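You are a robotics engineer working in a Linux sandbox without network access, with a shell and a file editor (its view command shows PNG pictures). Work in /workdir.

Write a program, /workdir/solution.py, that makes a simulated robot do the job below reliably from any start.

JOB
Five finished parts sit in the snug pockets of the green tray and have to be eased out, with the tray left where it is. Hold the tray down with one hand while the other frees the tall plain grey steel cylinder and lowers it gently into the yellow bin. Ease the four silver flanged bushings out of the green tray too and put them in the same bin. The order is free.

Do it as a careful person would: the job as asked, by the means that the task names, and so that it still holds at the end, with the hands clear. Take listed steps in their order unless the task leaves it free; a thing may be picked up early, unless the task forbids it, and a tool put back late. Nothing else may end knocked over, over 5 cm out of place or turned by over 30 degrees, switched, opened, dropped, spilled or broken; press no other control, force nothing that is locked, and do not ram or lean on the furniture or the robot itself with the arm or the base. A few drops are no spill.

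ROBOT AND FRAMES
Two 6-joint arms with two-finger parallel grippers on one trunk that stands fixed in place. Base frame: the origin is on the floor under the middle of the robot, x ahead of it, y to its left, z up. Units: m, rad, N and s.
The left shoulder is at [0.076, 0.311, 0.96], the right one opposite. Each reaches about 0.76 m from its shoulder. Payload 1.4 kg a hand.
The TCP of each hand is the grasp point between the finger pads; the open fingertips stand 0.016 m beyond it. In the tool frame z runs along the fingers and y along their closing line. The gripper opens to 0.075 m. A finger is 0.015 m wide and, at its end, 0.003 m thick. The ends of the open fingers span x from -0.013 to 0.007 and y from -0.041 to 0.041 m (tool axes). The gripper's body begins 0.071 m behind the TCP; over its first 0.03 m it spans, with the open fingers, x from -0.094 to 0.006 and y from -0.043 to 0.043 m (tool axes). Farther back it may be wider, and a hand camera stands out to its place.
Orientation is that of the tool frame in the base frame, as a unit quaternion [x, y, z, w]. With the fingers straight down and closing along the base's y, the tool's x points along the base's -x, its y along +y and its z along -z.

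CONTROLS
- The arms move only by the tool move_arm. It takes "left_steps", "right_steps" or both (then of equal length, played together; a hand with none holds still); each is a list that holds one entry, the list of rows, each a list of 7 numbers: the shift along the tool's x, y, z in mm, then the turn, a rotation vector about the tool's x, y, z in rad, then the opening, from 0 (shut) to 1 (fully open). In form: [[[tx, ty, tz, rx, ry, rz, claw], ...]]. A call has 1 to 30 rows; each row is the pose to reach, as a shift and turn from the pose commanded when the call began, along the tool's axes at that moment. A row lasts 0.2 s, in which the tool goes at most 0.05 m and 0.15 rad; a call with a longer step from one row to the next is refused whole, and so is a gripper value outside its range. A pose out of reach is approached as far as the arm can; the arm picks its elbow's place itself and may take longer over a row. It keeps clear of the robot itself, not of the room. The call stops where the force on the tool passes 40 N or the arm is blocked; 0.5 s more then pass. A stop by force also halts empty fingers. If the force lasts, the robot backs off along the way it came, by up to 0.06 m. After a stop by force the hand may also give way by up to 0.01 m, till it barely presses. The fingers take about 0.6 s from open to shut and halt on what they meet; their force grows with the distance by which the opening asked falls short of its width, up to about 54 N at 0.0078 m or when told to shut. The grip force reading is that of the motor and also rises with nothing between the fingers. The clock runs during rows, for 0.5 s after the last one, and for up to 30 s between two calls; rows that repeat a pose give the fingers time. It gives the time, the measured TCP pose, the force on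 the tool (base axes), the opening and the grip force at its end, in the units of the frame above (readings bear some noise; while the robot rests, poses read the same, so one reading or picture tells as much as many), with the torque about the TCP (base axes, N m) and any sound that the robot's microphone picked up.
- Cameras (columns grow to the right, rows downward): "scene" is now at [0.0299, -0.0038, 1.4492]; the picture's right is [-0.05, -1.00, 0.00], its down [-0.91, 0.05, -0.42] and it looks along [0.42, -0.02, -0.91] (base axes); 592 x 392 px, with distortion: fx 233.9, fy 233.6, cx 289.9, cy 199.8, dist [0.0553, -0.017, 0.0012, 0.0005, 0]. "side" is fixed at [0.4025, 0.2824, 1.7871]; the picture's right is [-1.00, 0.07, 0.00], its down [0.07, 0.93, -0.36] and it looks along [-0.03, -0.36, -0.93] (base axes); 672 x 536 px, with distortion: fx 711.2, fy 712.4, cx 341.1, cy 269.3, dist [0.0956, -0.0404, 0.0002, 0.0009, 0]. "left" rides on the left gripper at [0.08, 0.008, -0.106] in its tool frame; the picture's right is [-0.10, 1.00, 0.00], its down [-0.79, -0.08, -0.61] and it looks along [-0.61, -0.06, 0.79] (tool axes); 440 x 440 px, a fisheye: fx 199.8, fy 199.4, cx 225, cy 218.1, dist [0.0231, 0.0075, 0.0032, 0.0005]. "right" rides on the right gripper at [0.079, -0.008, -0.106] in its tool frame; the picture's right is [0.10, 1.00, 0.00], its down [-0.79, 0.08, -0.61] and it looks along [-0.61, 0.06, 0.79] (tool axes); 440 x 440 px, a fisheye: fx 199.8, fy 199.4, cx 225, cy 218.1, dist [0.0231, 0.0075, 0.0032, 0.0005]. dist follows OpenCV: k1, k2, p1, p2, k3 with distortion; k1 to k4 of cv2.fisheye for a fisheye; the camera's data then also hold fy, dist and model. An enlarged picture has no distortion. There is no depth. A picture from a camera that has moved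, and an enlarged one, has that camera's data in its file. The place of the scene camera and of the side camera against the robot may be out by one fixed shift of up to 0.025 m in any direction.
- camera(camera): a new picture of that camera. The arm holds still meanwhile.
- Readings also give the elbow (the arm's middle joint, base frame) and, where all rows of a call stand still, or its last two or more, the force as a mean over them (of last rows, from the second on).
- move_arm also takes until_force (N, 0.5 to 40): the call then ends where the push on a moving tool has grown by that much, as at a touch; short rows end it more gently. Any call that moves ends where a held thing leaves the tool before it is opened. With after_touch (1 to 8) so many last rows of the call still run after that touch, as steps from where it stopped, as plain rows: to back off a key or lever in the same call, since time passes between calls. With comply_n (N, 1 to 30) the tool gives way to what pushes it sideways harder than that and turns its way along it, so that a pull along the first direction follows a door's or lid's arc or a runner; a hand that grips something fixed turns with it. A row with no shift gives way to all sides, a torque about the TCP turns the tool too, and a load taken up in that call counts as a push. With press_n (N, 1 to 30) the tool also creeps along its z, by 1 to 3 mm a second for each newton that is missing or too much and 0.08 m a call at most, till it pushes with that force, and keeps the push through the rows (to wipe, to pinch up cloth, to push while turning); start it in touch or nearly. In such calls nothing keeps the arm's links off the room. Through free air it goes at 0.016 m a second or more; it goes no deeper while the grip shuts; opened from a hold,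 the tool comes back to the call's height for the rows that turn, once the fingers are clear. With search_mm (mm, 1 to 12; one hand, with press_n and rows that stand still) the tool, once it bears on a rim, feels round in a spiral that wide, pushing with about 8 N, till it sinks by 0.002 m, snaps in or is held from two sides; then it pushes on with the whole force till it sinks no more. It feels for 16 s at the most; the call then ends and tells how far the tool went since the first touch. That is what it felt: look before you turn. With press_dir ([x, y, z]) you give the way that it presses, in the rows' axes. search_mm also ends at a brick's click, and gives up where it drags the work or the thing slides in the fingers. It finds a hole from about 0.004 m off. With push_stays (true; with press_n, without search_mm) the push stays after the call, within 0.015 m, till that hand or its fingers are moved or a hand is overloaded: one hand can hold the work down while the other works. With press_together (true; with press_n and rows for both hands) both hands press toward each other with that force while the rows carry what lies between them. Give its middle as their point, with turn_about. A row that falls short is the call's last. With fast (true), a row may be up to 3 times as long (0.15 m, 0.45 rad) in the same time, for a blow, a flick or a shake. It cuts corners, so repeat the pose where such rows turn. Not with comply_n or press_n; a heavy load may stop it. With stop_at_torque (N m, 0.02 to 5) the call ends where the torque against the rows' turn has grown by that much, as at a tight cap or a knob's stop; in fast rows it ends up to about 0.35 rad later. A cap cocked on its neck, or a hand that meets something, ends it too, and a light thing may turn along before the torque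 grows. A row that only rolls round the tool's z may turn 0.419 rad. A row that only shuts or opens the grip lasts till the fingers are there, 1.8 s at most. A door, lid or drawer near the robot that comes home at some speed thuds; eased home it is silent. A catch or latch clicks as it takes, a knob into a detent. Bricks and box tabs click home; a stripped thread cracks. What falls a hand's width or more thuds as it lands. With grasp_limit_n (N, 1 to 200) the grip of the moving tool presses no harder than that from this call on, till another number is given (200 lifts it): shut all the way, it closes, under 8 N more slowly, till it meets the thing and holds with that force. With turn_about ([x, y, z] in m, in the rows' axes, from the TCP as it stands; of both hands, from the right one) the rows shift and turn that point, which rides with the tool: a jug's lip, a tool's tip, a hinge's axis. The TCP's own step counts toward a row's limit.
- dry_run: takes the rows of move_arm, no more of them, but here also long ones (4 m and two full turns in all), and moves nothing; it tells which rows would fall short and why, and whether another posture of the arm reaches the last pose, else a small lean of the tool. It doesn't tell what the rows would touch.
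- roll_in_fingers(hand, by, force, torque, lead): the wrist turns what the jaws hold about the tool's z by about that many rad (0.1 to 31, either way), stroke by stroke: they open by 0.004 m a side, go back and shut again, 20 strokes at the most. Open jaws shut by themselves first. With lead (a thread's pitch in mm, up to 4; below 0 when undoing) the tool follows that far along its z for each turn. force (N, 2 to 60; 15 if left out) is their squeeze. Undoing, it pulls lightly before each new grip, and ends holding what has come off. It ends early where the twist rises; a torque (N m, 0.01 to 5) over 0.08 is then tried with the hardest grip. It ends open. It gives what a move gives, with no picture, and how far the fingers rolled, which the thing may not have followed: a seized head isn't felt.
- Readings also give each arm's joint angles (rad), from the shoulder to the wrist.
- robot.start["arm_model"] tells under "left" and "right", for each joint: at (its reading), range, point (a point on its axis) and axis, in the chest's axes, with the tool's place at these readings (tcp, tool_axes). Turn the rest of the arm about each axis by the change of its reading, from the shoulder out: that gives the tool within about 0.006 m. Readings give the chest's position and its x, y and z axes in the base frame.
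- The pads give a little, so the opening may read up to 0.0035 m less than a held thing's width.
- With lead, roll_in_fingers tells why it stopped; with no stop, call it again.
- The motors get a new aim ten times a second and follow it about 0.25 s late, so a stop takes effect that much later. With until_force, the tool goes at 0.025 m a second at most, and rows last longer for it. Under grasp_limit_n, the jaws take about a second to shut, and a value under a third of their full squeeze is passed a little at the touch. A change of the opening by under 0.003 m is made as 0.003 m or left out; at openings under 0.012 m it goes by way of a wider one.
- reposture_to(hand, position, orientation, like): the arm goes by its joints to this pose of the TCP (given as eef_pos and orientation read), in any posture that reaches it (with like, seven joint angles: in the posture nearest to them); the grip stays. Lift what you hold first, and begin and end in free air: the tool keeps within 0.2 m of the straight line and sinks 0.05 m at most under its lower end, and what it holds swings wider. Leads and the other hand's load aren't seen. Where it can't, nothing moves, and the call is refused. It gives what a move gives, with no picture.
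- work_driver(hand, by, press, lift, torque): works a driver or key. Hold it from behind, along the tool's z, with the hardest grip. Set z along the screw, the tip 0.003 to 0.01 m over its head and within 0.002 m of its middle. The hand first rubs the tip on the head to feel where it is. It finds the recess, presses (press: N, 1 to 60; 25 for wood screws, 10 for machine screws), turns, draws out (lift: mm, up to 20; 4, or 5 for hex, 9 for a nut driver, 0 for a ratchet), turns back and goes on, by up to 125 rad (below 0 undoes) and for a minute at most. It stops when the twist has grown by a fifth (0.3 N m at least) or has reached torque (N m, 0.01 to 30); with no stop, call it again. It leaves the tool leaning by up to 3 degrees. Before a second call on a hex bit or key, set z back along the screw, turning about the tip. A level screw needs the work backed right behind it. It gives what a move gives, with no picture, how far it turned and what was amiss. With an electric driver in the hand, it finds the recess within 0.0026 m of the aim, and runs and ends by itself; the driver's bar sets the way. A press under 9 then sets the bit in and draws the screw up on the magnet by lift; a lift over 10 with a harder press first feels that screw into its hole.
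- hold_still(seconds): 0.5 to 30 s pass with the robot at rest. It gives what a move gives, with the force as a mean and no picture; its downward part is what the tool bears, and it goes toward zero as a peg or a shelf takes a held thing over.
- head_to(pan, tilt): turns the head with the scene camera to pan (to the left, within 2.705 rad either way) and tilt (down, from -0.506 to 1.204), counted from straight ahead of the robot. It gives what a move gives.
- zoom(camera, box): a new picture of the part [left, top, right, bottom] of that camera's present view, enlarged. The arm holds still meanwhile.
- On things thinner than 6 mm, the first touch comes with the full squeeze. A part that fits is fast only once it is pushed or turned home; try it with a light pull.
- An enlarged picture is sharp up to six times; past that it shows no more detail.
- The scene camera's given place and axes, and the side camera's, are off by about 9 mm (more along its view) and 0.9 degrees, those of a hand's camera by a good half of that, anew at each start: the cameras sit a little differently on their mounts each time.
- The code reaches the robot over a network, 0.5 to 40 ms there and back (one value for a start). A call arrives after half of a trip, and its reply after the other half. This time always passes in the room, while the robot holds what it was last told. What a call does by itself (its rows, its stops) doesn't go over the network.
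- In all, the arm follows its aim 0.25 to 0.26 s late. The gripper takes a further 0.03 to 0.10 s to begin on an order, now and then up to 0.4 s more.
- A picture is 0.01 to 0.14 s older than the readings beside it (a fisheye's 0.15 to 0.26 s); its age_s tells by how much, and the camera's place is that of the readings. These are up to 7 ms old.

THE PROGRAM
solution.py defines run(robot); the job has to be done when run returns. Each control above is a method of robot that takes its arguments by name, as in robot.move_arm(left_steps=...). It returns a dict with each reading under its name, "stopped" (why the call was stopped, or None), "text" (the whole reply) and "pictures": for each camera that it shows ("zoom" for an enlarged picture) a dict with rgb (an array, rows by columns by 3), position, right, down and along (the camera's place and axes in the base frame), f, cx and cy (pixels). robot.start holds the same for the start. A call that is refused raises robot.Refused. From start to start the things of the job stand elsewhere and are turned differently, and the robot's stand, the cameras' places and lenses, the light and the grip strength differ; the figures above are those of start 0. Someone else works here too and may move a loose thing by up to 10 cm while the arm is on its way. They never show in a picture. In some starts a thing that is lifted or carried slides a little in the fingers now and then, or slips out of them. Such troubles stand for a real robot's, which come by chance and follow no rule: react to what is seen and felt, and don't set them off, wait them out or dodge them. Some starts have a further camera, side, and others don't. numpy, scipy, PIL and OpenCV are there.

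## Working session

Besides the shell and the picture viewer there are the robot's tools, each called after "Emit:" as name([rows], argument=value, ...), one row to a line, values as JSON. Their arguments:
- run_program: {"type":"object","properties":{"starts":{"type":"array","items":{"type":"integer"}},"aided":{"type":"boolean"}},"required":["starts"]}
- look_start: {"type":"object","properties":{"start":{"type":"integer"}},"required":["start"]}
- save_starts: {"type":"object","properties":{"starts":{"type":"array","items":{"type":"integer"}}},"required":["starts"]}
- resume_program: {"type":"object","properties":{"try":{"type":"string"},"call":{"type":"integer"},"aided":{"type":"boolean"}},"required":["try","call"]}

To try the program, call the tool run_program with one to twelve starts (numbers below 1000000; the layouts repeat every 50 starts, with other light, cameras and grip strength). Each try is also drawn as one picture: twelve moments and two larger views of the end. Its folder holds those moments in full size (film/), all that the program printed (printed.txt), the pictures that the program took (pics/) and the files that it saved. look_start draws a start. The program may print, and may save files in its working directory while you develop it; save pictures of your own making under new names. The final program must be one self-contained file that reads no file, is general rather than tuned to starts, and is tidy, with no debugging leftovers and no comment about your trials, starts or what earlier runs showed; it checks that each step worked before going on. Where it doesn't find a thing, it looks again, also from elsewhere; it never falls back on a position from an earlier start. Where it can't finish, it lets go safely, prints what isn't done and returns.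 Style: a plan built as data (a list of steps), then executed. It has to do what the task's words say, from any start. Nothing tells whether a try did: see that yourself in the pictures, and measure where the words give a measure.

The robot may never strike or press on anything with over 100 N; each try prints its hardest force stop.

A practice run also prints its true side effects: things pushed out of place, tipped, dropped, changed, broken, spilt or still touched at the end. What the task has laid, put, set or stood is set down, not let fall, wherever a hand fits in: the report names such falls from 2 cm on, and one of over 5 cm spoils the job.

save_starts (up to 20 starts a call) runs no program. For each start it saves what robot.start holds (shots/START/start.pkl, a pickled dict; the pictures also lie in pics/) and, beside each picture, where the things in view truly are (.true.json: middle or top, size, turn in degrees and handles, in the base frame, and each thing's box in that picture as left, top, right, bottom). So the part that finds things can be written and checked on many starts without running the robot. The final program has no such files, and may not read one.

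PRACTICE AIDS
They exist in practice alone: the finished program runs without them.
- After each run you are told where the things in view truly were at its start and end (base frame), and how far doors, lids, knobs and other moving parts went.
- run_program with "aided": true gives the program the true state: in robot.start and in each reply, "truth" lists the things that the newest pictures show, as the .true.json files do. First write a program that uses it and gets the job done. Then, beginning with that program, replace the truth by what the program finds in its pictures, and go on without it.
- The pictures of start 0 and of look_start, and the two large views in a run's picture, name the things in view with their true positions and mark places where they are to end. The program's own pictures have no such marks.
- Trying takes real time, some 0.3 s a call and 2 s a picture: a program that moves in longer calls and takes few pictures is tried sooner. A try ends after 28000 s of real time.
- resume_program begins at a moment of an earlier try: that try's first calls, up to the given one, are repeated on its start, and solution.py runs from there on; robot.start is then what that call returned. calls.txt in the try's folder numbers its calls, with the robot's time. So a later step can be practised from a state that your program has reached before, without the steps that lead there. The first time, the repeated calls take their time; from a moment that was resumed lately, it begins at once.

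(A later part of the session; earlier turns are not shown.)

```bash
cd /workdir; ls; ls src dev; wc -l src/*.py; cat src/build.sh; cat src/p1_geom.py
```

```text
dev
pics
runs
shots
solution.py
src
start0
view
dev:
ba.pkl
ba.py
ba2.py
base.py
common.py
exp011.py
fing.py
g.py
kin.py
lg.sh
lib1.py
lst.py
o1.txt
o2.txt
par.sh
q.py
t1.py
t2.py
t3.py
t4.py
t5.py
t5r.py
t6.py
t7.py
v.py
vis.py

src:
build.sh
core.py
debug.py
ed.py
p1_geom.py
p2_vision.py
p3_belief.py
p4_plan.py
p5_work.py
  1046 src/core.py
    58 src/debug.py
     9 src/ed.py
   215 src/p1_geom.py
   386 src/p2_vision.py
   114 src/p3_belief.py
   331 src/p4_plan.py
   400 src/p5_work.py
  2559 total
cd /workdir/src; cat p1_geom.py p2_vision.py p3_belief.py p4_plan.py p5_work.py > core.py
if [ "$1" = final ]; then cp core.py ../solution.py; else cat core.py debug.py $1 > ../solution.py; fi; python -m py_compile ../solution.py; rm -rf ../__pycache__
"""Eases the five parts out of the green tray and sets them down in the yellow bin.

One hand holds the tray down while the other lifts a part straight out of its pocket. A part
that no hand can take all the way is stood on the bench and taken on from there. The job is a
list of steps (see make_plan), which run() carries out.
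"""
import functools
import itertools
import math
from collections import namedtuple
from dataclasses import dataclass

import cv2
import numpy as np
from numpy.linalg import inv, norm
from scipy.ndimage import gaussian_filter1d, maximum_filter1d
from scipy.optimize import least_squares
from scipy.sparse.csgraph import dijkstra
from scipy.spatial import ConvexHull
from scipy.spatial.distance import cdist
from scipy.spatial.transform import Rotation

# ------------------------------------------------------------------ the things (m, N)

BENCH_HEIGHT = 0.715                        # nominal; refined from the pictures
TRAY = np.array([0.205, 0.104, 0.016])      # its frame: x lengthwise, origin on the bench
BIN = np.array([0.150, 0.235, 0.125])       # its frame: the low wall is at -y
PITCH, WALL, FLOOR = 0.0505, 0.003, 0.004
POCKETS = np.array([[(i - 1.5) * PITCH, (j - 0.5) * PITCH, FLOOR] for i in range(4) for j in range(2)])
BIN_RIM, BIN_FOOT, BIN_NOTCH = np.array([(75, 117.5, 125), (72.3, 115, 0), (63, -116.4, 69)]) / 1000   # a corner of each
BIN_WALLS = np.array([                      # opposite corners of the walls, the corner posts and the lip
    [(71, -117.5, 0), (75, 117.5, 125)], [(-75, -117.5, 0), (-71, 117.5, 125)],
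    [(-75, 113, 0), (75, 117.5, 125)], [(-75, -117.5, 0), (75, -113, 68)],
    [(63, -117.5, 68), (75, -114, 125)], [(-75, -117.5, 68), (-63, -114, 125)],
    [(-71, 106, 119), (71, 113, 123)]]) / 1000

# A part as drums (radius, foot, top) about its axis, counted from its middle.
Kind = namedtuple("Kind", "name drums bore weight")
CYLINDER = Kind("steel cylinder", ((0.0225, -0.03, 0.03),), 0.0, 7.3)
BUSHING = Kind("flanged bushing", ((0.022, -0.013, -0.008), (0.01375, -0.008, 0.013)), 0.0085, 1.0)

# How a part is handled as it stands or lies. radius, height: of the room it takes; width: where
# it is gripped; tips: height of the fingertips over its foot; lean: the most at set-down.
Form = namedtuple("Form", "radius height width opening tips lean lying")
UPRIGHT = {CYLINDER: Form(0.0225, 0.060, 0.045, 0.060, 0.030, 0.2, False),
           BUSHING: Form(0.022, 0.026, 0.0275, 0.037, 0.011, 0.72, False)}
LYING = {CYLINDER: Form(0.035, 0.045, 0.045, 0.060, 0.013, 0.2, True),
         BUSHING: Form(0.026, 0.042, 0.044, 0.060, 0.011, 0.72, True)}
FLANGE_UP = Form(0.022, 0.026, 0.044, 0.056, 0.013, 0.4, False)

# ------------------------------------------------------------------ geometry

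UP = np.array([0.0, 0.0, 1.0])
DOWNWARD = np.diag([-1.0, 1.0, -1.0])


def unit(v):
    return v / np.maximum(norm(v, axis=-1, keepdims=True), 1e-12)


def vec(*columns):
    return np.stack(np.broadcast_arrays(*columns), -1).astype(float)


def lattice(*axes):
    return np.stack(np.meshgrid(*axes, indexing="ij"), -1).reshape(-1, len(axes))


def turn(v):
    """Rotation matrices of rotation vectors."""
    v = np.array(v, float)
    return Rotation.from_rotvec(v.reshape(-1, 3)).as_matrix().reshape(v.shape + (3,))


def frame(p=(0, 0, 0), rotation=np.eye(3)):
    out = np.zeros(np.broadcast_shapes(np.shape(p)[:-1], np.shape(rotation)[:-2]) + (4, 4))
    out[..., :3, :3], out[..., :3, 3], out[..., 3, 3] = rotation, p, 1
    return out


def nudge(x):
    """The frame of a shift and a rotation vector."""
    return frame(x[:3], turn(x[3:]))


def offset(a, b):
    """Shift and rotation vector that lead from frame a to frame b, in the axes of a."""
    d = inv(a) @ b
    return np.r_[d[:3, 3], Rotation.from_matrix(d[:3, :3]).as_rotvec()]


def carry(pose, points):
    moved = np.asarray(points) @ np.swapaxes(pose[..., :3, :3], -1, -2)
    return moved + (pose[..., None, :3, 3] if pose.ndim > 2 else pose[:3, 3])


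def raised(pose, height):
    return frame(vec(0, 0, height)) @ pose


def attitude(heading, tilt, roll=0.0):
    """Fingers down, then tilted so that they point toward the heading."""
    return turn(vec(0, 0, heading)) @ turn(vec(0, -tilt, 0)) @ DOWNWARD @ turn(vec(0, 0, roll))


Solid = namedtuple("Solid", "pose half rounding margin")


def block(pose, low, high, margin=0.0, rounding=0.0):
    """An upright box between two corners; with rounding alone, a cylinder."""
    low, high = np.array(low, float), np.array(high, float)
    return Solid(pose @ frame((low + high) / 2), np.abs(high - low) / 2, rounding, margin)


def distance(solid, points):
    d = np.abs(carry(inv(solid.pose), points)) - solid.half
    x, y, z = d[..., 0], d[..., 1], d[..., 2]
    r = np.hypot(np.maximum(x, 0), np.maximum(y, 0)) + np.minimum(np.maximum(x, y), 0) - solid.rounding
    return np.hypot(np.maximum(r, 0), np.maximum(z, 0)) + np.minimum(np.maximum(r, z), 0) - solid.margin


# ------------------------------------------------------------------ the arms

SIDE = {"left": 1, "right": -1}
OTHER = {"left": "right", "right": "left"}
UPPER_ARM, FOREARM, BEND, WRIST = 0.264, 0.2522, 0.2402, 0.074
WRIST_TO_TCP = np.array([0.044, 0.0, 0.1663])
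JOINT_LOW = np.array([-1.7, -0.9, BEND + 0.33, -1.46, -1.3, -1.95])
JOINT_HIGH = np.array([1.7, 1.95, 2.9, 1.46, 1.3, 1.95])
STIFFNESS = np.array([80.0, 80, 80, 10, 10, 10])                   # N m / rad
STICTION = np.array([0.004, 0.011, 0.007, 0.004, 0.004, 0.005])    # rad
MOST_LEAD = 0.075                                                  # m by which a command may lead the tool
FULL_OPENING = 0.075
FINGERTIP = np.array([0.004, 0.0, 0.016])
PINCH = np.array([-0.001, 0.0, 0.007])

# Balls that cover a finger (y counted from its pad) and the rest of the hand: x, y, z, radius in mm.
FINGER_BALLS = np.array([
    (4, 1, 13, 3), (-6, 1, 9, 3), (2, 2, 2, 5), (-13, 2, 0, 4), (0, 3, -12, 7), (-21, 3, -12, 7),
    (-2, 6, -28, 10), (-21, 5, -28, 10), (-42, 5, -33, 9), (-5, 10, -52, 15), (-30, 10, -52, 15),
    (-55, 10, -52, 15), (-80, 10, -52, 15)]) / 1000
HAND_BALLS = np.array(
    [(x, y, -72, 16) for x in (-8, -44, -80) for y in (-30, 30)]
    + [(-44, 0, z, 32) for z in (-100, -135, -170)]
    + [(-82, 0, -88, 18), (10, 2, -113, 11), (35, 4, -113, 11), (58, 6, -113, 11), (80, 8, -114, 15)]) / 1000


def arm_base(hand):
    return np.array([0.06, 0.3 * SIDE[hand], 0.96])


def chain(hand, q):
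    """Tool pose, joint pivots and joint axes for the joint angles q."""
    out, across = vec(np.cos(q[..., 0]), np.sin(q[..., 0]), 0), vec(-np.sin(q[..., 0]), np.cos(q[..., 0]), 0)
    shoulder, elbow, pitch, swing, roll = (q[..., i, None] for i in range(1, 6))

    def toward(angle):
        return out * np.sin(angle) + UP * np.cos(angle)

    last = shoulder + elbow + pitch
    links = [0 * out, 0.02 * out, UPPER_ARM * toward(shoulder), FOREARM * toward(shoulder + elbow - BEND),
             WRIST * toward(last), 0 * out]
    pivots = arm_base(hand) + np.cumsum(np.stack(links, -2), -2)
    hinge = toward(last - np.pi / 2)
    z = toward(last) * np.cos(swing) + across * np.sin(swing)
    x = np.cross(hinge, z) * np.sin(roll) - hinge * np.cos(roll)
    axes = np.stack([x, np.cross(z, x), z], -1)
    pose = frame(pivots[..., 5, :] + axes @ WRIST_TO_TCP, axes)
    return pose, pivots, np.stack([UP + 0 * out, across, across, across, hinge, z], -2)


def angles(hand, pose):
    """Joint angles for a tool pose; the elbow comes out straight where it is out of reach."""
    x, y, z = (pose[..., :3, i] for i in range(3))
    wrist = pose[..., :3, 3] - pose[..., :3, :3] @ WRIST_TO_TCP - arm_base(hand)
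    pan = np.arctan2(wrist[..., 1], wrist[..., 0])
    out, across = vec(np.cos(pan), np.sin(pan), 0), vec(-np.sin(pan), np.cos(pan), 0)
    swing = np.arcsin(np.clip((z * across).sum(-1), -1, 1))
    lean = np.arctan2((z * out).sum(-1), -z[..., 2])
    r = (wrist * out).sum(-1) - WRIST * np.sin(lean) - 0.02
    h = wrist[..., 2] + WRIST * np.cos(lean)
    bend = np.arccos(np.clip((r * r + h * h - UPPER_ARM ** 2 - FOREARM ** 2) / (2 * UPPER_ARM * FOREARM), -1, 1))
    shoulder = np.arctan2(r, h) - np.arctan2(FOREARM * np.sin(bend), UPPER_ARM + FOREARM * np.cos(bend))
    hinge = out * np.cos(lean)[..., None] + UP * np.sin(lean)[..., None]
    roll = np.arctan2((y * hinge).sum(-1), -(x * hinge).sum(-1))
    return vec(pan, shoulder, bend + BEND, np.pi - shoulder - bend - BEND - lean, swing, roll)


def in_range(q):
    return ((q > JOINT_LOW) & (q < JOINT_HIGH)).all(-1)


def compliance(hand, q):
    """How far each joint, and how far the fingers, give way to a weight of 1 N at the fingers."""
    pose, pivots, axes = chain(hand, q)
    sweeps = np.cross(axes, carry(pose, [PINCH]) - pivots)
    give = -sweeps[..., 2] / STIFFNESS
    return give, norm((sweeps * give[..., None]).sum(-2), axis=-1)


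def balls(hand, q, gap):
    """Centres and radii of balls that cover the arm, for each row of joint angles."""
    pose, pivots, axes = chain(hand, q)
    finger = FINGER_BALLS + [0, gap / 2, 0, 0]
    tool = np.vstack([finger, finger * [1, -1, 1, 1], HAND_BALLS * [1, SIDE[hand], 1, 1]])
    shoulder, elbow, pitch, wrist = (pivots[:, i] for i in range(1, 5))
    links = [(wrist + axes[:, 4] * 0.062, 0.045), (pitch + axes[:, 4] * 0.04, 0.05)]
    links += [(pitch + (elbow - pitch) * t, 0.05) for t in (0, 0.25, 0.5, 0.75, 1)]
    hump = np.cross(unit(pitch - elbow), axes[:, 1])
    links += [(pitch + (elbow - pitch + 0.06 * hump) * t, 0.05) for t in (0.45, 0.75)]
    links += [(shoulder + (elbow - shoulder) * t, 0.055) for t in (0.35, 0.7)]
    centres = np.concatenate([carry(pose, tool[:, :3]), np.stack([c for c, _ in links], 1)], 1)
    return centres, np.r_[tool[:, 3], [r for _, r in links]]
```

```bash
cd /workdir; cat src/p2_vision.py
```

```text
# ------------------------------------------------------------------ seeing

Sighting = namedtuple("Sighting", "pose cover matched share")


def ramp(value, low, high):
    return np.clip((value - low) / (high - low), 0, 1)


def sample(image, pixels):
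    flat = np.float32(pixels).reshape(len(pixels), -1, 2)
    values = cv2.remap(image, flat[..., 0], flat[..., 1], cv2.INTER_LINEAR, borderMode=cv2.BORDER_REPLICATE)
    return values.reshape(pixels.shape[:-1] + image.shape[2:])


def along_lines(lines, step):
    """Evenly spread points on line segments, and the direction at each."""
    points, directions = [], []
    for a, b in np.array(lines, float):
        count = max(1, round(norm(b - a) / step))
        points += [a + (b - a) * (i + 0.5) / count for i in range(count)]
        directions += [unit(b - a)] * count
    return np.array(points), np.array(directions)


class Picture:
    """A picture with its lens. Its methods take points in the camera's frame."""

    def __init__(self, camera, data):
        self.camera, self.data = camera, data
        self.rgb = np.float32(data["rgb"])
        axes = Rotation.from_matrix(np.array([data["right"], data["down"], data["along"]]).T)
        self.pose = frame(data["position"], axes.as_matrix())
        self.joints = self.mount = self.gap = None
        self.screens = np.zeros((0, 3)), np.zeros(0)

    def shade(self):
        return np.log(self.rgb + 12)

    def brightness(self):
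        return np.log(self.rgb @ np.float32([0.3, 0.5, 0.2]) + 15)

    def glitter(self):
        return cv2.morphologyEx(cv2.GaussianBlur(self.brightness, (0, 0), 1.0), cv2.MORPH_GRADIENT, np.ones((5, 5)))

    def green(self):
        r, g, b = cv2.split(cv2.GaussianBlur(self.rgb, (0, 0), 1.0))
        return ramp((g - np.maximum(r, b)) / (g + 20), 0.04, 0.1)

    def yellow(self):
        r, g, b = cv2.split(cv2.GaussianBlur(self.rgb, (0, 0), 1.0))
        return ramp((np.minimum(r, g) - b) / (np.maximum(r, g) + 20), 0.19, 0.27)

    def features(self):
        """The direction of edges, as a vector of twice their angle, and where tray or bin show."""
        dx, dy = (cv2.Sobel(cv2.GaussianBlur(self.shade, (0, 0), 0.7), -1, *order) / 8 for order in ((1, 0), (0, 1)))
        edges = vec((dx * dx - dy * dy).sum(2), 2 * (dx * dy).sum(2)) / ((dx * dx + dy * dy).sum(2, keepdims=True) + 0.004)
        return np.float32(np.dstack([cv2.GaussianBlur(edges, (0, 0), 0.7), np.maximum(self.green, self.yellow)]))

    def pixels(self, points):
        x, y, z = points[..., 0], points[..., 1], points[..., 2]
        if self.data.get("model") == "fisheye":
            r = np.maximum(np.hypot(x, y), 1e-9)
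            angle = np.arctan2(r, z)
            scale = angle * np.polyval([*self.data["dist"][::-1], 1], angle * angle) / r
            x, y = x * scale, y * scale
        else:
            x, y = x / np.maximum(z, 1e-3), y / np.maximum(z, 1e-3)
            if self.data.get("model") == "radial":
                k1, k2, p1, p2, k3 = self.data["dist"]
                r2 = np.minimum(x * x + y * y, 3)
                scale = 1 + r2 * (k1 + r2 * (k2 + r2 * k3))
                x, y = (x * scale + 2 * p1 * x * y + p2 * (r2 + 2 * x * x),
                        y * scale + p1 * (r2 + 2 * y * y) + 2 * p2 * x * y)
        return vec(self.data["f"] * x + self.data["cx"], self.data.get("fy", self.data["f"]) * y + self.data["cy"])

    def shows(self, points):
        """Whether points are in the picture and not behind the robot or a part."""
        pixels, rays = self.pixels(points), unit(points)
        centres, radii = self.screens
        behind = (rays @ centres.T > np.sqrt((centres ** 2).sum(1) - radii ** 2)).any(-1)
        inside = ((pixels > 3) & (pixels < np.array(self.rgb.shape[1::-1]) - 4)).all(-1)
        return inside & (rays[..., 2] > 0.42) & ~behind

    def crossings(self, pose, points, directions):
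        """Pixels of points on a thing's edges, and the direction across each edge."""
        pixels = self.pixels(carry(pose, points))
        along = unit(self.pixels(carry(pose, points + 1e-3 * directions)) - pixels)
        return pixels, along[..., ::-1] * [1, -1]


Edges = namedtuple("Edges", "picture points targets normals weights shown")


def fit_edges(pose, find_edges, spans, leeway, blur=0.4):
    """Moves a pose until its edges lie on those that find_edges(pose, span) finds, in ever narrower spans."""
    def misses(x):
        return np.concatenate([((e.picture.pixels(carry(pose @ nudge(x), e.points)) - e.targets) * e.normals).sum(1)
                               for e in edges])

    def penalties(x):
        miss = misses(x) / max(blur, span * 0.15)
        return np.r_[0.4 * weights * np.sign(miss) * np.sqrt(np.log1p(miss * miss)), x / leeway]

    x = np.zeros(6)
    for span in spans:
        edges = find_edges(pose @ nudge(x), span)
        weights = np.concatenate([e.weights for e in edges])
        fit = least_squares(penalties, x, x_scale=[0.001] * 3 + [0.01] * 3, max_nfev=20)
        x = fit.x
    matched = ((weights > 0.3) & (np.abs(misses(x)) < 2.25 * blur)).sum()
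    visible = sum(e.shown.sum() for e in edges)
    cover = inv(fit.jac[:-6].T @ fit.jac[:-6] + 25 * np.eye(6)) + np.diag(np.square([0.0003] * 3 + [0.002] * 3))
    return Sighting(pose @ nudge(x), cover, matched, matched / max(visible, 1))


TRAY_RIDGES = along_lines(
    [[(i * PITCH, j * PITCH + d, TRAY[2]) for d in (-0.021, 0.021)] for i in range(-2, 3) for j in (-0.5, 0.5)]
    + [[((i + 0.5) * PITCH + d, j * PITCH, TRAY[2]) for d in (-0.021, 0.021)] for i in range(-2, 2) for j in (-1, 0, 1)],
    0.0047)
RIM, FOOT = ([corner * (x, y, 1) for x, y in ((1, -1), (1, 1), (-1, 1), (-1, -1))] for corner in (BIN_RIM, BIN_FOOT))
NOTCH = [(-BIN_NOTCH[0], *RIM[0][1:]), BIN_NOTCH * (-1, 1, 1), BIN_NOTCH, (BIN_NOTCH[0], *RIM[0][1:])]
BIN_FACES = ConvexHull(RIM + FOOT).equations
BIN_EDGES = along_lines([*itertools.pairwise(RIM + NOTCH), *itertools.pairwise(FOOT + FOOT[:1]),
                         *(np.stack([RIM, FOOT], 1) * (0.988, 0.992, 1))], 0.007)


def tray_edges(picture, pose, span):
    """The bright tops of the tray's walls, sought within span mm of where the pose has them."""
    points, directions = TRAY_RIDGES
    pixels, normals = picture.crossings(pose, points, directions)
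    per_mm = np.abs(((picture.pixels(carry(pose, points + 1e-3 * directions[:, [1, 0, 2]])) - pixels) * normals).sum(1))
    per_mm = per_mm[:, None]
    steps = np.linspace(-1, 1, 41) * np.maximum(span * per_mm, 1.5)

    def read(image, shift=0.0):
        return sample(image, pixels[:, None] + (steps + shift)[..., None] * normals[:, None])

    top = (read(picture.brightness, 0.75 * per_mm) + read(picture.brightness, -0.75 * per_mm)) / 2
    flanks = [np.maximum(top - read(picture.brightness, side * np.maximum(1.5 * per_mm + 1.3, 2)), 0) for side in (1, -1)]
    response = np.sqrt(flanks[0] * flanks[1]) * read(picture.green)
    return strongest(picture, pose, points, pixels, normals, steps, (response - 0.04) / 0.12, sample(picture.yellow, pixels) < 0.5)


def hits_tray(_eye, through):
    return (np.abs(through[:, :2]) < TRAY[:2] / 2 + 0.001).all(1)


def hits_bin(eye, through):
    """Whether sight lines, given in the bin's frame, meet its walls or its floor."""
    rays = through - eye
    slopes = rays @ BIN_FACES[:, :3].T
    t = -(eye @ BIN_FACES[:, :3].T + BIN_FACES[:, 3]) / slopes
    enter, leave = np.where(slopes < 0, t, 0).max(1), np.where(slopes > 0, t, np.inf).min(1)

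    def open_at(t):
        x, y, z = (eye + t[:, None] * rays).T
        return (t <= 0) | (z > BIN[2] - 1e-6) | ((y < 0) & (np.abs(x) < BIN_NOTCH[0]) & (z > BIN_NOTCH[2]))

    return (enter < leave) & ~(open_at(enter) & open_at(leave))


def bin_outline(pose):
    """Points and directions of the edges that bound the bin in a view, and a step of 1 mm outward at each."""
    points, directions = BIN_EDGES
    eye = inv(pose)[:3, 3]
    aside = 0.001 * unit(np.cross(points - eye, directions))
    outward = 1.0 * hits_bin(eye, points - 2 * aside) - hits_bin(eye, points + 2 * aside)
    rim = np.flatnonzero(outward) if outward.any() else [0]
    return points[rim], directions[rim], aside[rim] * outward[rim, None]


def bin_missing(picture, pose):
    """Whether the colours on both sides of its outline show that the bin is not at this pose."""
    points, _, aside = bin_outline(pose)
    probes = np.vstack([points - 15 * aside, points + 15 * aside])
    shown = picture.shows(carry(pose, probes))
    wrong = (sample(picture.yellow, picture.pixels(carry(pose, probes))) > 0.5) != hits_bin(inv(pose)[:3, 3], probes)
    return (wrong & shown).sum() > 12 + 0.25 * shown.sum()


def bin_edges(picture, pose, span):
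    """The outline of the yellow bin, sought within span mm of where the pose has it."""
    points, directions, aside = bin_outline(pose)
    pixels, normals = picture.crossings(pose, points, directions)
    per_mm = ((picture.pixels(carry(pose, points + aside)) - pixels) * normals).sum(1)[:, None]
    normals = normals * np.sign(per_mm)
    steps = np.linspace(-1, 1, 61) * np.maximum(span * np.abs(per_mm), 2)

    def read(image, shift):
        return sample(image, pixels[:, None] + (steps + shift)[..., None] * normals[:, None])

    contrast = norm(read(picture.rgb, -0.8) - read(picture.rgb, 0.8), axis=-1)
    response = contrast * (read(picture.yellow, -2.5) - read(picture.yellow, 3.5))
    return strongest(picture, pose, points, pixels, normals, steps, (response - 5) / 25)


def strongest(picture, pose, points, pixels, normals, steps, response, uncovered=True):
    best, rows, shown = response.argmax(1), np.arange(len(points)), picture.shows(carry(pose, points)) & uncovered
    weights = response[rows, best].clip(0, 1) * (best % (steps.shape[1] - 1) > 0) * shown
    return [Edges(picture, points, pixels + normals * steps[rows, best, None], normals, weights, shown)]


Look = namedtuple("Look", "extent level colour hits edges spans blur")
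LOOKS = {"tray": Look(0.15, 0.012, "green", hits_tray, tray_edges, (12, 8, 5, 3, 2), 0.45),
         "bin": Look(0.23, 0.06, "yellow", hits_bin, bin_edges, (30, 18, 10, 6, 4), 0.7)}


def guesses(picture, name, pose, reach, turns, count):
    """Poses within reach of this one, shifted and turned on the bench, whose silhouette has the thing's colour."""
    look, cell = LOOKS[name], 0.004
    half = int(look.extent / cell)
    own, wide = (np.arange(-n, n + 1) * cell for n in (half, half + int(reach / cell)))
    ground = carry(pose, lattice(wide, wide, [look.level])).reshape(len(wide), -1, 3)
    evidence = np.float32((2 * sample(getattr(picture, look.colour), picture.pixels(ground)) - 0.7) * picture.shows(ground))
    scores = []
    for angle in turns:
        inside = look.hits(inv(pose)[:3, 3] @ turn(UP * angle), lattice(own, own, [look.level]) @ turn(UP * angle))
        outside = cell * cv2.distanceTransform(np.uint8(~inside).reshape(len(own), -1), cv2.DIST_L2, 5)
        template = np.interp(outside, [0, 0.014, 0.025, 0.035], [1, -1, -1, 0])
        scores.append(cv2.matchTemplate(evidence, np.float32(template), cv2.TM_CCORR))
    scores, found = np.ravel(scores), []
    places = lattice(turns, wide[half:-half], wide[half:-half])
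    for _ in range(count):
        angle, x, y = place = places[scores.argmax()]
        scores[norm((places - place) * [0.06, 1, 1], axis=1) < 0.018] = -np.inf
        found.append(pose @ frame([x, y, 0], turn(UP * angle)))
    return found


def sight(picture, name, poses, least=45, share=0.6):
    """The best fit of the tray or the bin that starts from one of these poses, or None."""
    look, leeway = LOOKS[name], np.array([0.03, 0.03, 0.015, 0.05, 0.05, 0.2])
    fits = [fit_edges(pose, functools.partial(look.edges, picture), look.spans, leeway, look.blur) for pose in poses]
    best = max(fits, key=lambda fit: fit.matched * fit.share)
    pinned = np.linalg.eigvalsh(inv(best.cover)[:2, :2])[0] > 0.002 ** -2
    return best if pinned and best.matched >= least and best.share >= share else None


def disc(radius):
    square = lattice(*[np.linspace(-radius, radius, 13)] * 2, [0])
    return square[norm(square, axis=1) <= radius]


def pocket_contents(views):
    """The pocket of the cylinder and those of the bushings, from (picture, tray pose) pairs."""
    def average(image, points, hidden_by=None):
        values = []
        for picture, pose in views:
            seen = carry(pose, points)
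            clear = picture.shows(seen)
            if hidden_by is not None:
                axis = carry(pose, hidden_by + vec(0, 0, np.linspace(0.015, tall.height, 5)))
                clear &= norm(np.cross(unit(seen)[:, None], axis), axis=-1).min(1) > tall.radius
            values += list(sample(getattr(picture, image), picture.pixels(seen))[clear])
        return np.mean(values) if len(values) > 20 else 1.0

    tall = UPRIGHT[CYLINDER]
    column = np.vstack([disc(0.014) + UP * z for z in (0.01, 0.025, tall.height)])
    cylinder = min(POCKETS, key=lambda p: average("green", p + column) + average("glitter", p + column))
    return cylinder, [p for p in POCKETS if average("green", p + disc(0.017) + UP * 0.008, cylinder) < 0.5]


@functools.cache
def part_edges(kind):
    """Points and directions of a part's edges, then of its skin, and their weights as seen from each elevation over x."""
    def ring(radius, z):
        around = np.linspace(0, 2 * np.pi, int(8 + radius / 0.001))
        return [*itertools.pairwise(vec(radius * np.cos(around), radius * np.sin(around), z))] if radius else []

    (widest, foot, _), top = kind.drums[0], kind.drums[-1][2]
    lines, skin = ring(widest, foot) + ring(kind.bore, foot) + ring(kind.bore, top), ring(widest - 0.004, foot)[::3]
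    for radius, low, high in kind.drums:
        lines += ring(radius, high) + [[(0, y, low), (0, y, high)] for y in (-radius, radius)]
        skin += ring(radius - 0.003, high)[::3] + [[(radius, 0, low), (radius, 0, high)]]
    points, directions = along_lines(lines + skin, 0.004)
    on_edge = np.arange(len(points)) < len(along_lines(lines, 0.004)[0])
    elevation = np.radians(np.arange(-90, 91, 5))[:, None, None]
    rays = points + vec(np.cos(elevation), 0, np.sin(elevation)) * np.arange(0.001, 0.04, 0.001)[:, None, None]
    seen = ~np.any([(norm(rays[..., :2], axis=-1) < radius - 2e-4) & (np.abs(rays[..., 2] - (low + high) / 2) < (high - low) / 2 - 1e-5)
                    for radius, low, high in kind.drums], axis=(0, 2))
    weights = vec(seen & on_edge, seen & on_edge, seen & ~on_edge)
    return points, directions, weights / weights.sum(1, keepdims=True)


def part_template(picture, kind, middles, axes):
    """Pixels of a part at each of these poses, and the features that speak for it there."""
    points, directions, weights = part_edges(kind)
    toward_eye = unit(-middles)
    aside = unit(np.cross(axes, toward_eye))
    pixels, normals = picture.crossings(frame(middles, np.stack([np.cross(aside, axes), aside, axes], -1)), points, directions)
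    elevation = np.degrees(np.arcsin((axes * toward_eye).sum(1).clip(-1, 1)))
    x, y = normals[..., 0], normals[..., 1]
    return pixels, vec(x * x - y * y, 2 * x * y, -0.4) * weights[np.round(elevation / 5 + 18).astype(int)]


def likeness(views, kind, middles, axes):
    """How well a part at each of these poses fits the (picture, camera pose) pairs."""
    total = 0
    for picture, camera in views:
        pixels, wanted = part_template(picture, kind, carry(inv(camera), middles), axes @ camera[:3, :3])
        total = total + (sample(picture.features, pixels) * wanted).sum((1, 2))
    return total / len(views)


def part_guesses(view, kind, middles, count):
    """The likeliest of these middles in a view from afar, each with the likeliest axis."""
    picture, camera = view
    z, around = np.linspace(1, -1, 160), 2.39996 * np.arange(160)
    axes = vec(np.sqrt(1 - z * z) * np.cos(around), np.sqrt(1 - z * z) * np.sin(around), z)[:80 * len(kind.drums)]
    centre = carry(inv(camera), middles.mean(0))
    pixels, wanted = part_template(picture, kind, centre, axes @ camera[:3, :3])
    steps = np.round(pixels - picture.pixels(centre)).astype(int)
    reach, places, scores = np.abs(steps).max(), picture.pixels(carry(inv(camera), middles)), []
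    features = np.pad(picture.features, [(reach, reach), (reach, reach), (0, 0)])
    for (columns, rows), values in zip(np.swapaxes(steps, 1, 2) + reach, wanted):
        template = np.zeros((2 * reach + 1, 2 * reach + 1, 3), np.float32)
        np.add.at(template, (rows, columns), values)
        scores.append(sample(cv2.dilate(cv2.matchTemplate(features, template, cv2.TM_CCORR), np.ones((3, 3))), places))
    best, scores, found = np.argmax(scores, 0), np.max(scores, 0), []
    for _ in range(count):
        found.append((middles[scores.argmax()], axes[best[scores.argmax()]]))
        scores[norm(middles - found[-1][0], axis=1) < 0.012] = -np.inf
    return found


def refine_part(views, kind, middle, axis, shift, sway):
    """The best fit near a pose, as (likeness, middle, axis); the rows of shift and sway set the first steps."""
    dice = np.random.default_rng(0)
    middles, axes = np.array([middle]), np.array([axis])
    for scale in np.geomspace(1, 0.04, 12):
        parents = dice.integers(len(middles), size=400)
        middles = np.vstack([middles, middles[parents] + scale * dice.normal(size=(400, len(shift))) @ shift])
        axes = np.vstack([axes, unit(axes[parents] + scale * sway * dice.normal(size=(400, 3)))])
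        scores = likeness(views, kind, middles, axes)
        keep = np.argsort(-scores)[:20]
        middles, axes = middles[keep], axes[keep]
    return scores.max(), middles[0], axes[0]


def finger_edges(hand, gap):
    """Edges of the fingers that the hand's own camera sees, in the tool's frame."""
    finger = [[(7, 2.45, 15), (7, 7.4, -12.5)], [(7, 7.4, -12.5), (7, 21.45, -46)], [(-8.1, 0.1, 12), (-17.9, 0.1, 0)],
              [(-17.9, 0.1, 0), (-40.1, 1.6, -25)]] + [[(6, 0.2, 16), (6, 1.4, 16)]] * 3
    rack = [[(7, -30, -64), (7, -14, -64)], [(7, -35, -66), (7, -35, -72)]]
    return along_lines(np.vstack([(np.array(lines) / 1000 + [0, gap / 2, 0]) * [1, side, 1]
                                  for side, lines in ((SIDE[hand], finger + rack), (-SIDE[hand], finger))]), 0.003)


def camera_mount(pictures, nominal):
    """Where a hand's camera truly sits in the tool's frame, from its pictures of the open fingers."""
    points, directions = finger_edges(pictures[0].camera, pictures[0].gap)
    points, directions = carry(inv(nominal), points), directions @ nominal[:3, :3]

    def contrast(picture, pose, steps):
        pixels, normals = picture.crossings(pose, points, directions)
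        sides = [sum(sample(picture.shade, (pixels + k * normals[:, ::-1] * [1, -1])[:, None]
                            + (steps + side)[:, None] * normals[:, None]) for k in (-1.5, 0, 1.5)) for side in (-0.8, 0.8)]
        step = norm(sides[0] - sides[1], axis=-1) / 3
        return pixels, normals, step / (step + 0.25)

    def find_edges(pose, span):
        steps, found = np.linspace(-0.6, 0.6, 41) * span, []
        for picture in pictures:
            pixels, normals, response = contrast(picture, pose, steps)
            found += strongest(picture, pose, points, pixels, normals, np.tile(steps, (len(points), 1)), response)
        return found

    shifts, score = lattice(range(-14, 15), range(-14, 15), range(-30, 31, 2)) / 1000, 0
    steps = np.arange(-70, 70.1, 0.5)
    for picture in pictures:
        pixels, normals, response = (a[::2] for a in contrast(picture, frame(), steps))
        response = gaussian_filter1d(maximum_filter1d(response, 5), 2)
        across = ((picture.pixels(points[::2] + shifts[:, None]) - pixels) * normals).sum(-1)
        score = score + response[np.arange(len(pixels)), np.searchsorted(steps[:-1], across - 0.25)].mean(1)
    fits = [fit_edges(frame(shifts[score.argmax()] + UP * depth), find_edges, (6.5, 4, 2.5), np.array([1] * 3 + [0.015] * 3))
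            for depth in (0, -0.003, 0.003)]
    return nominal @ inv(max(fits, key=lambda fit: fit.matched).pose)
```

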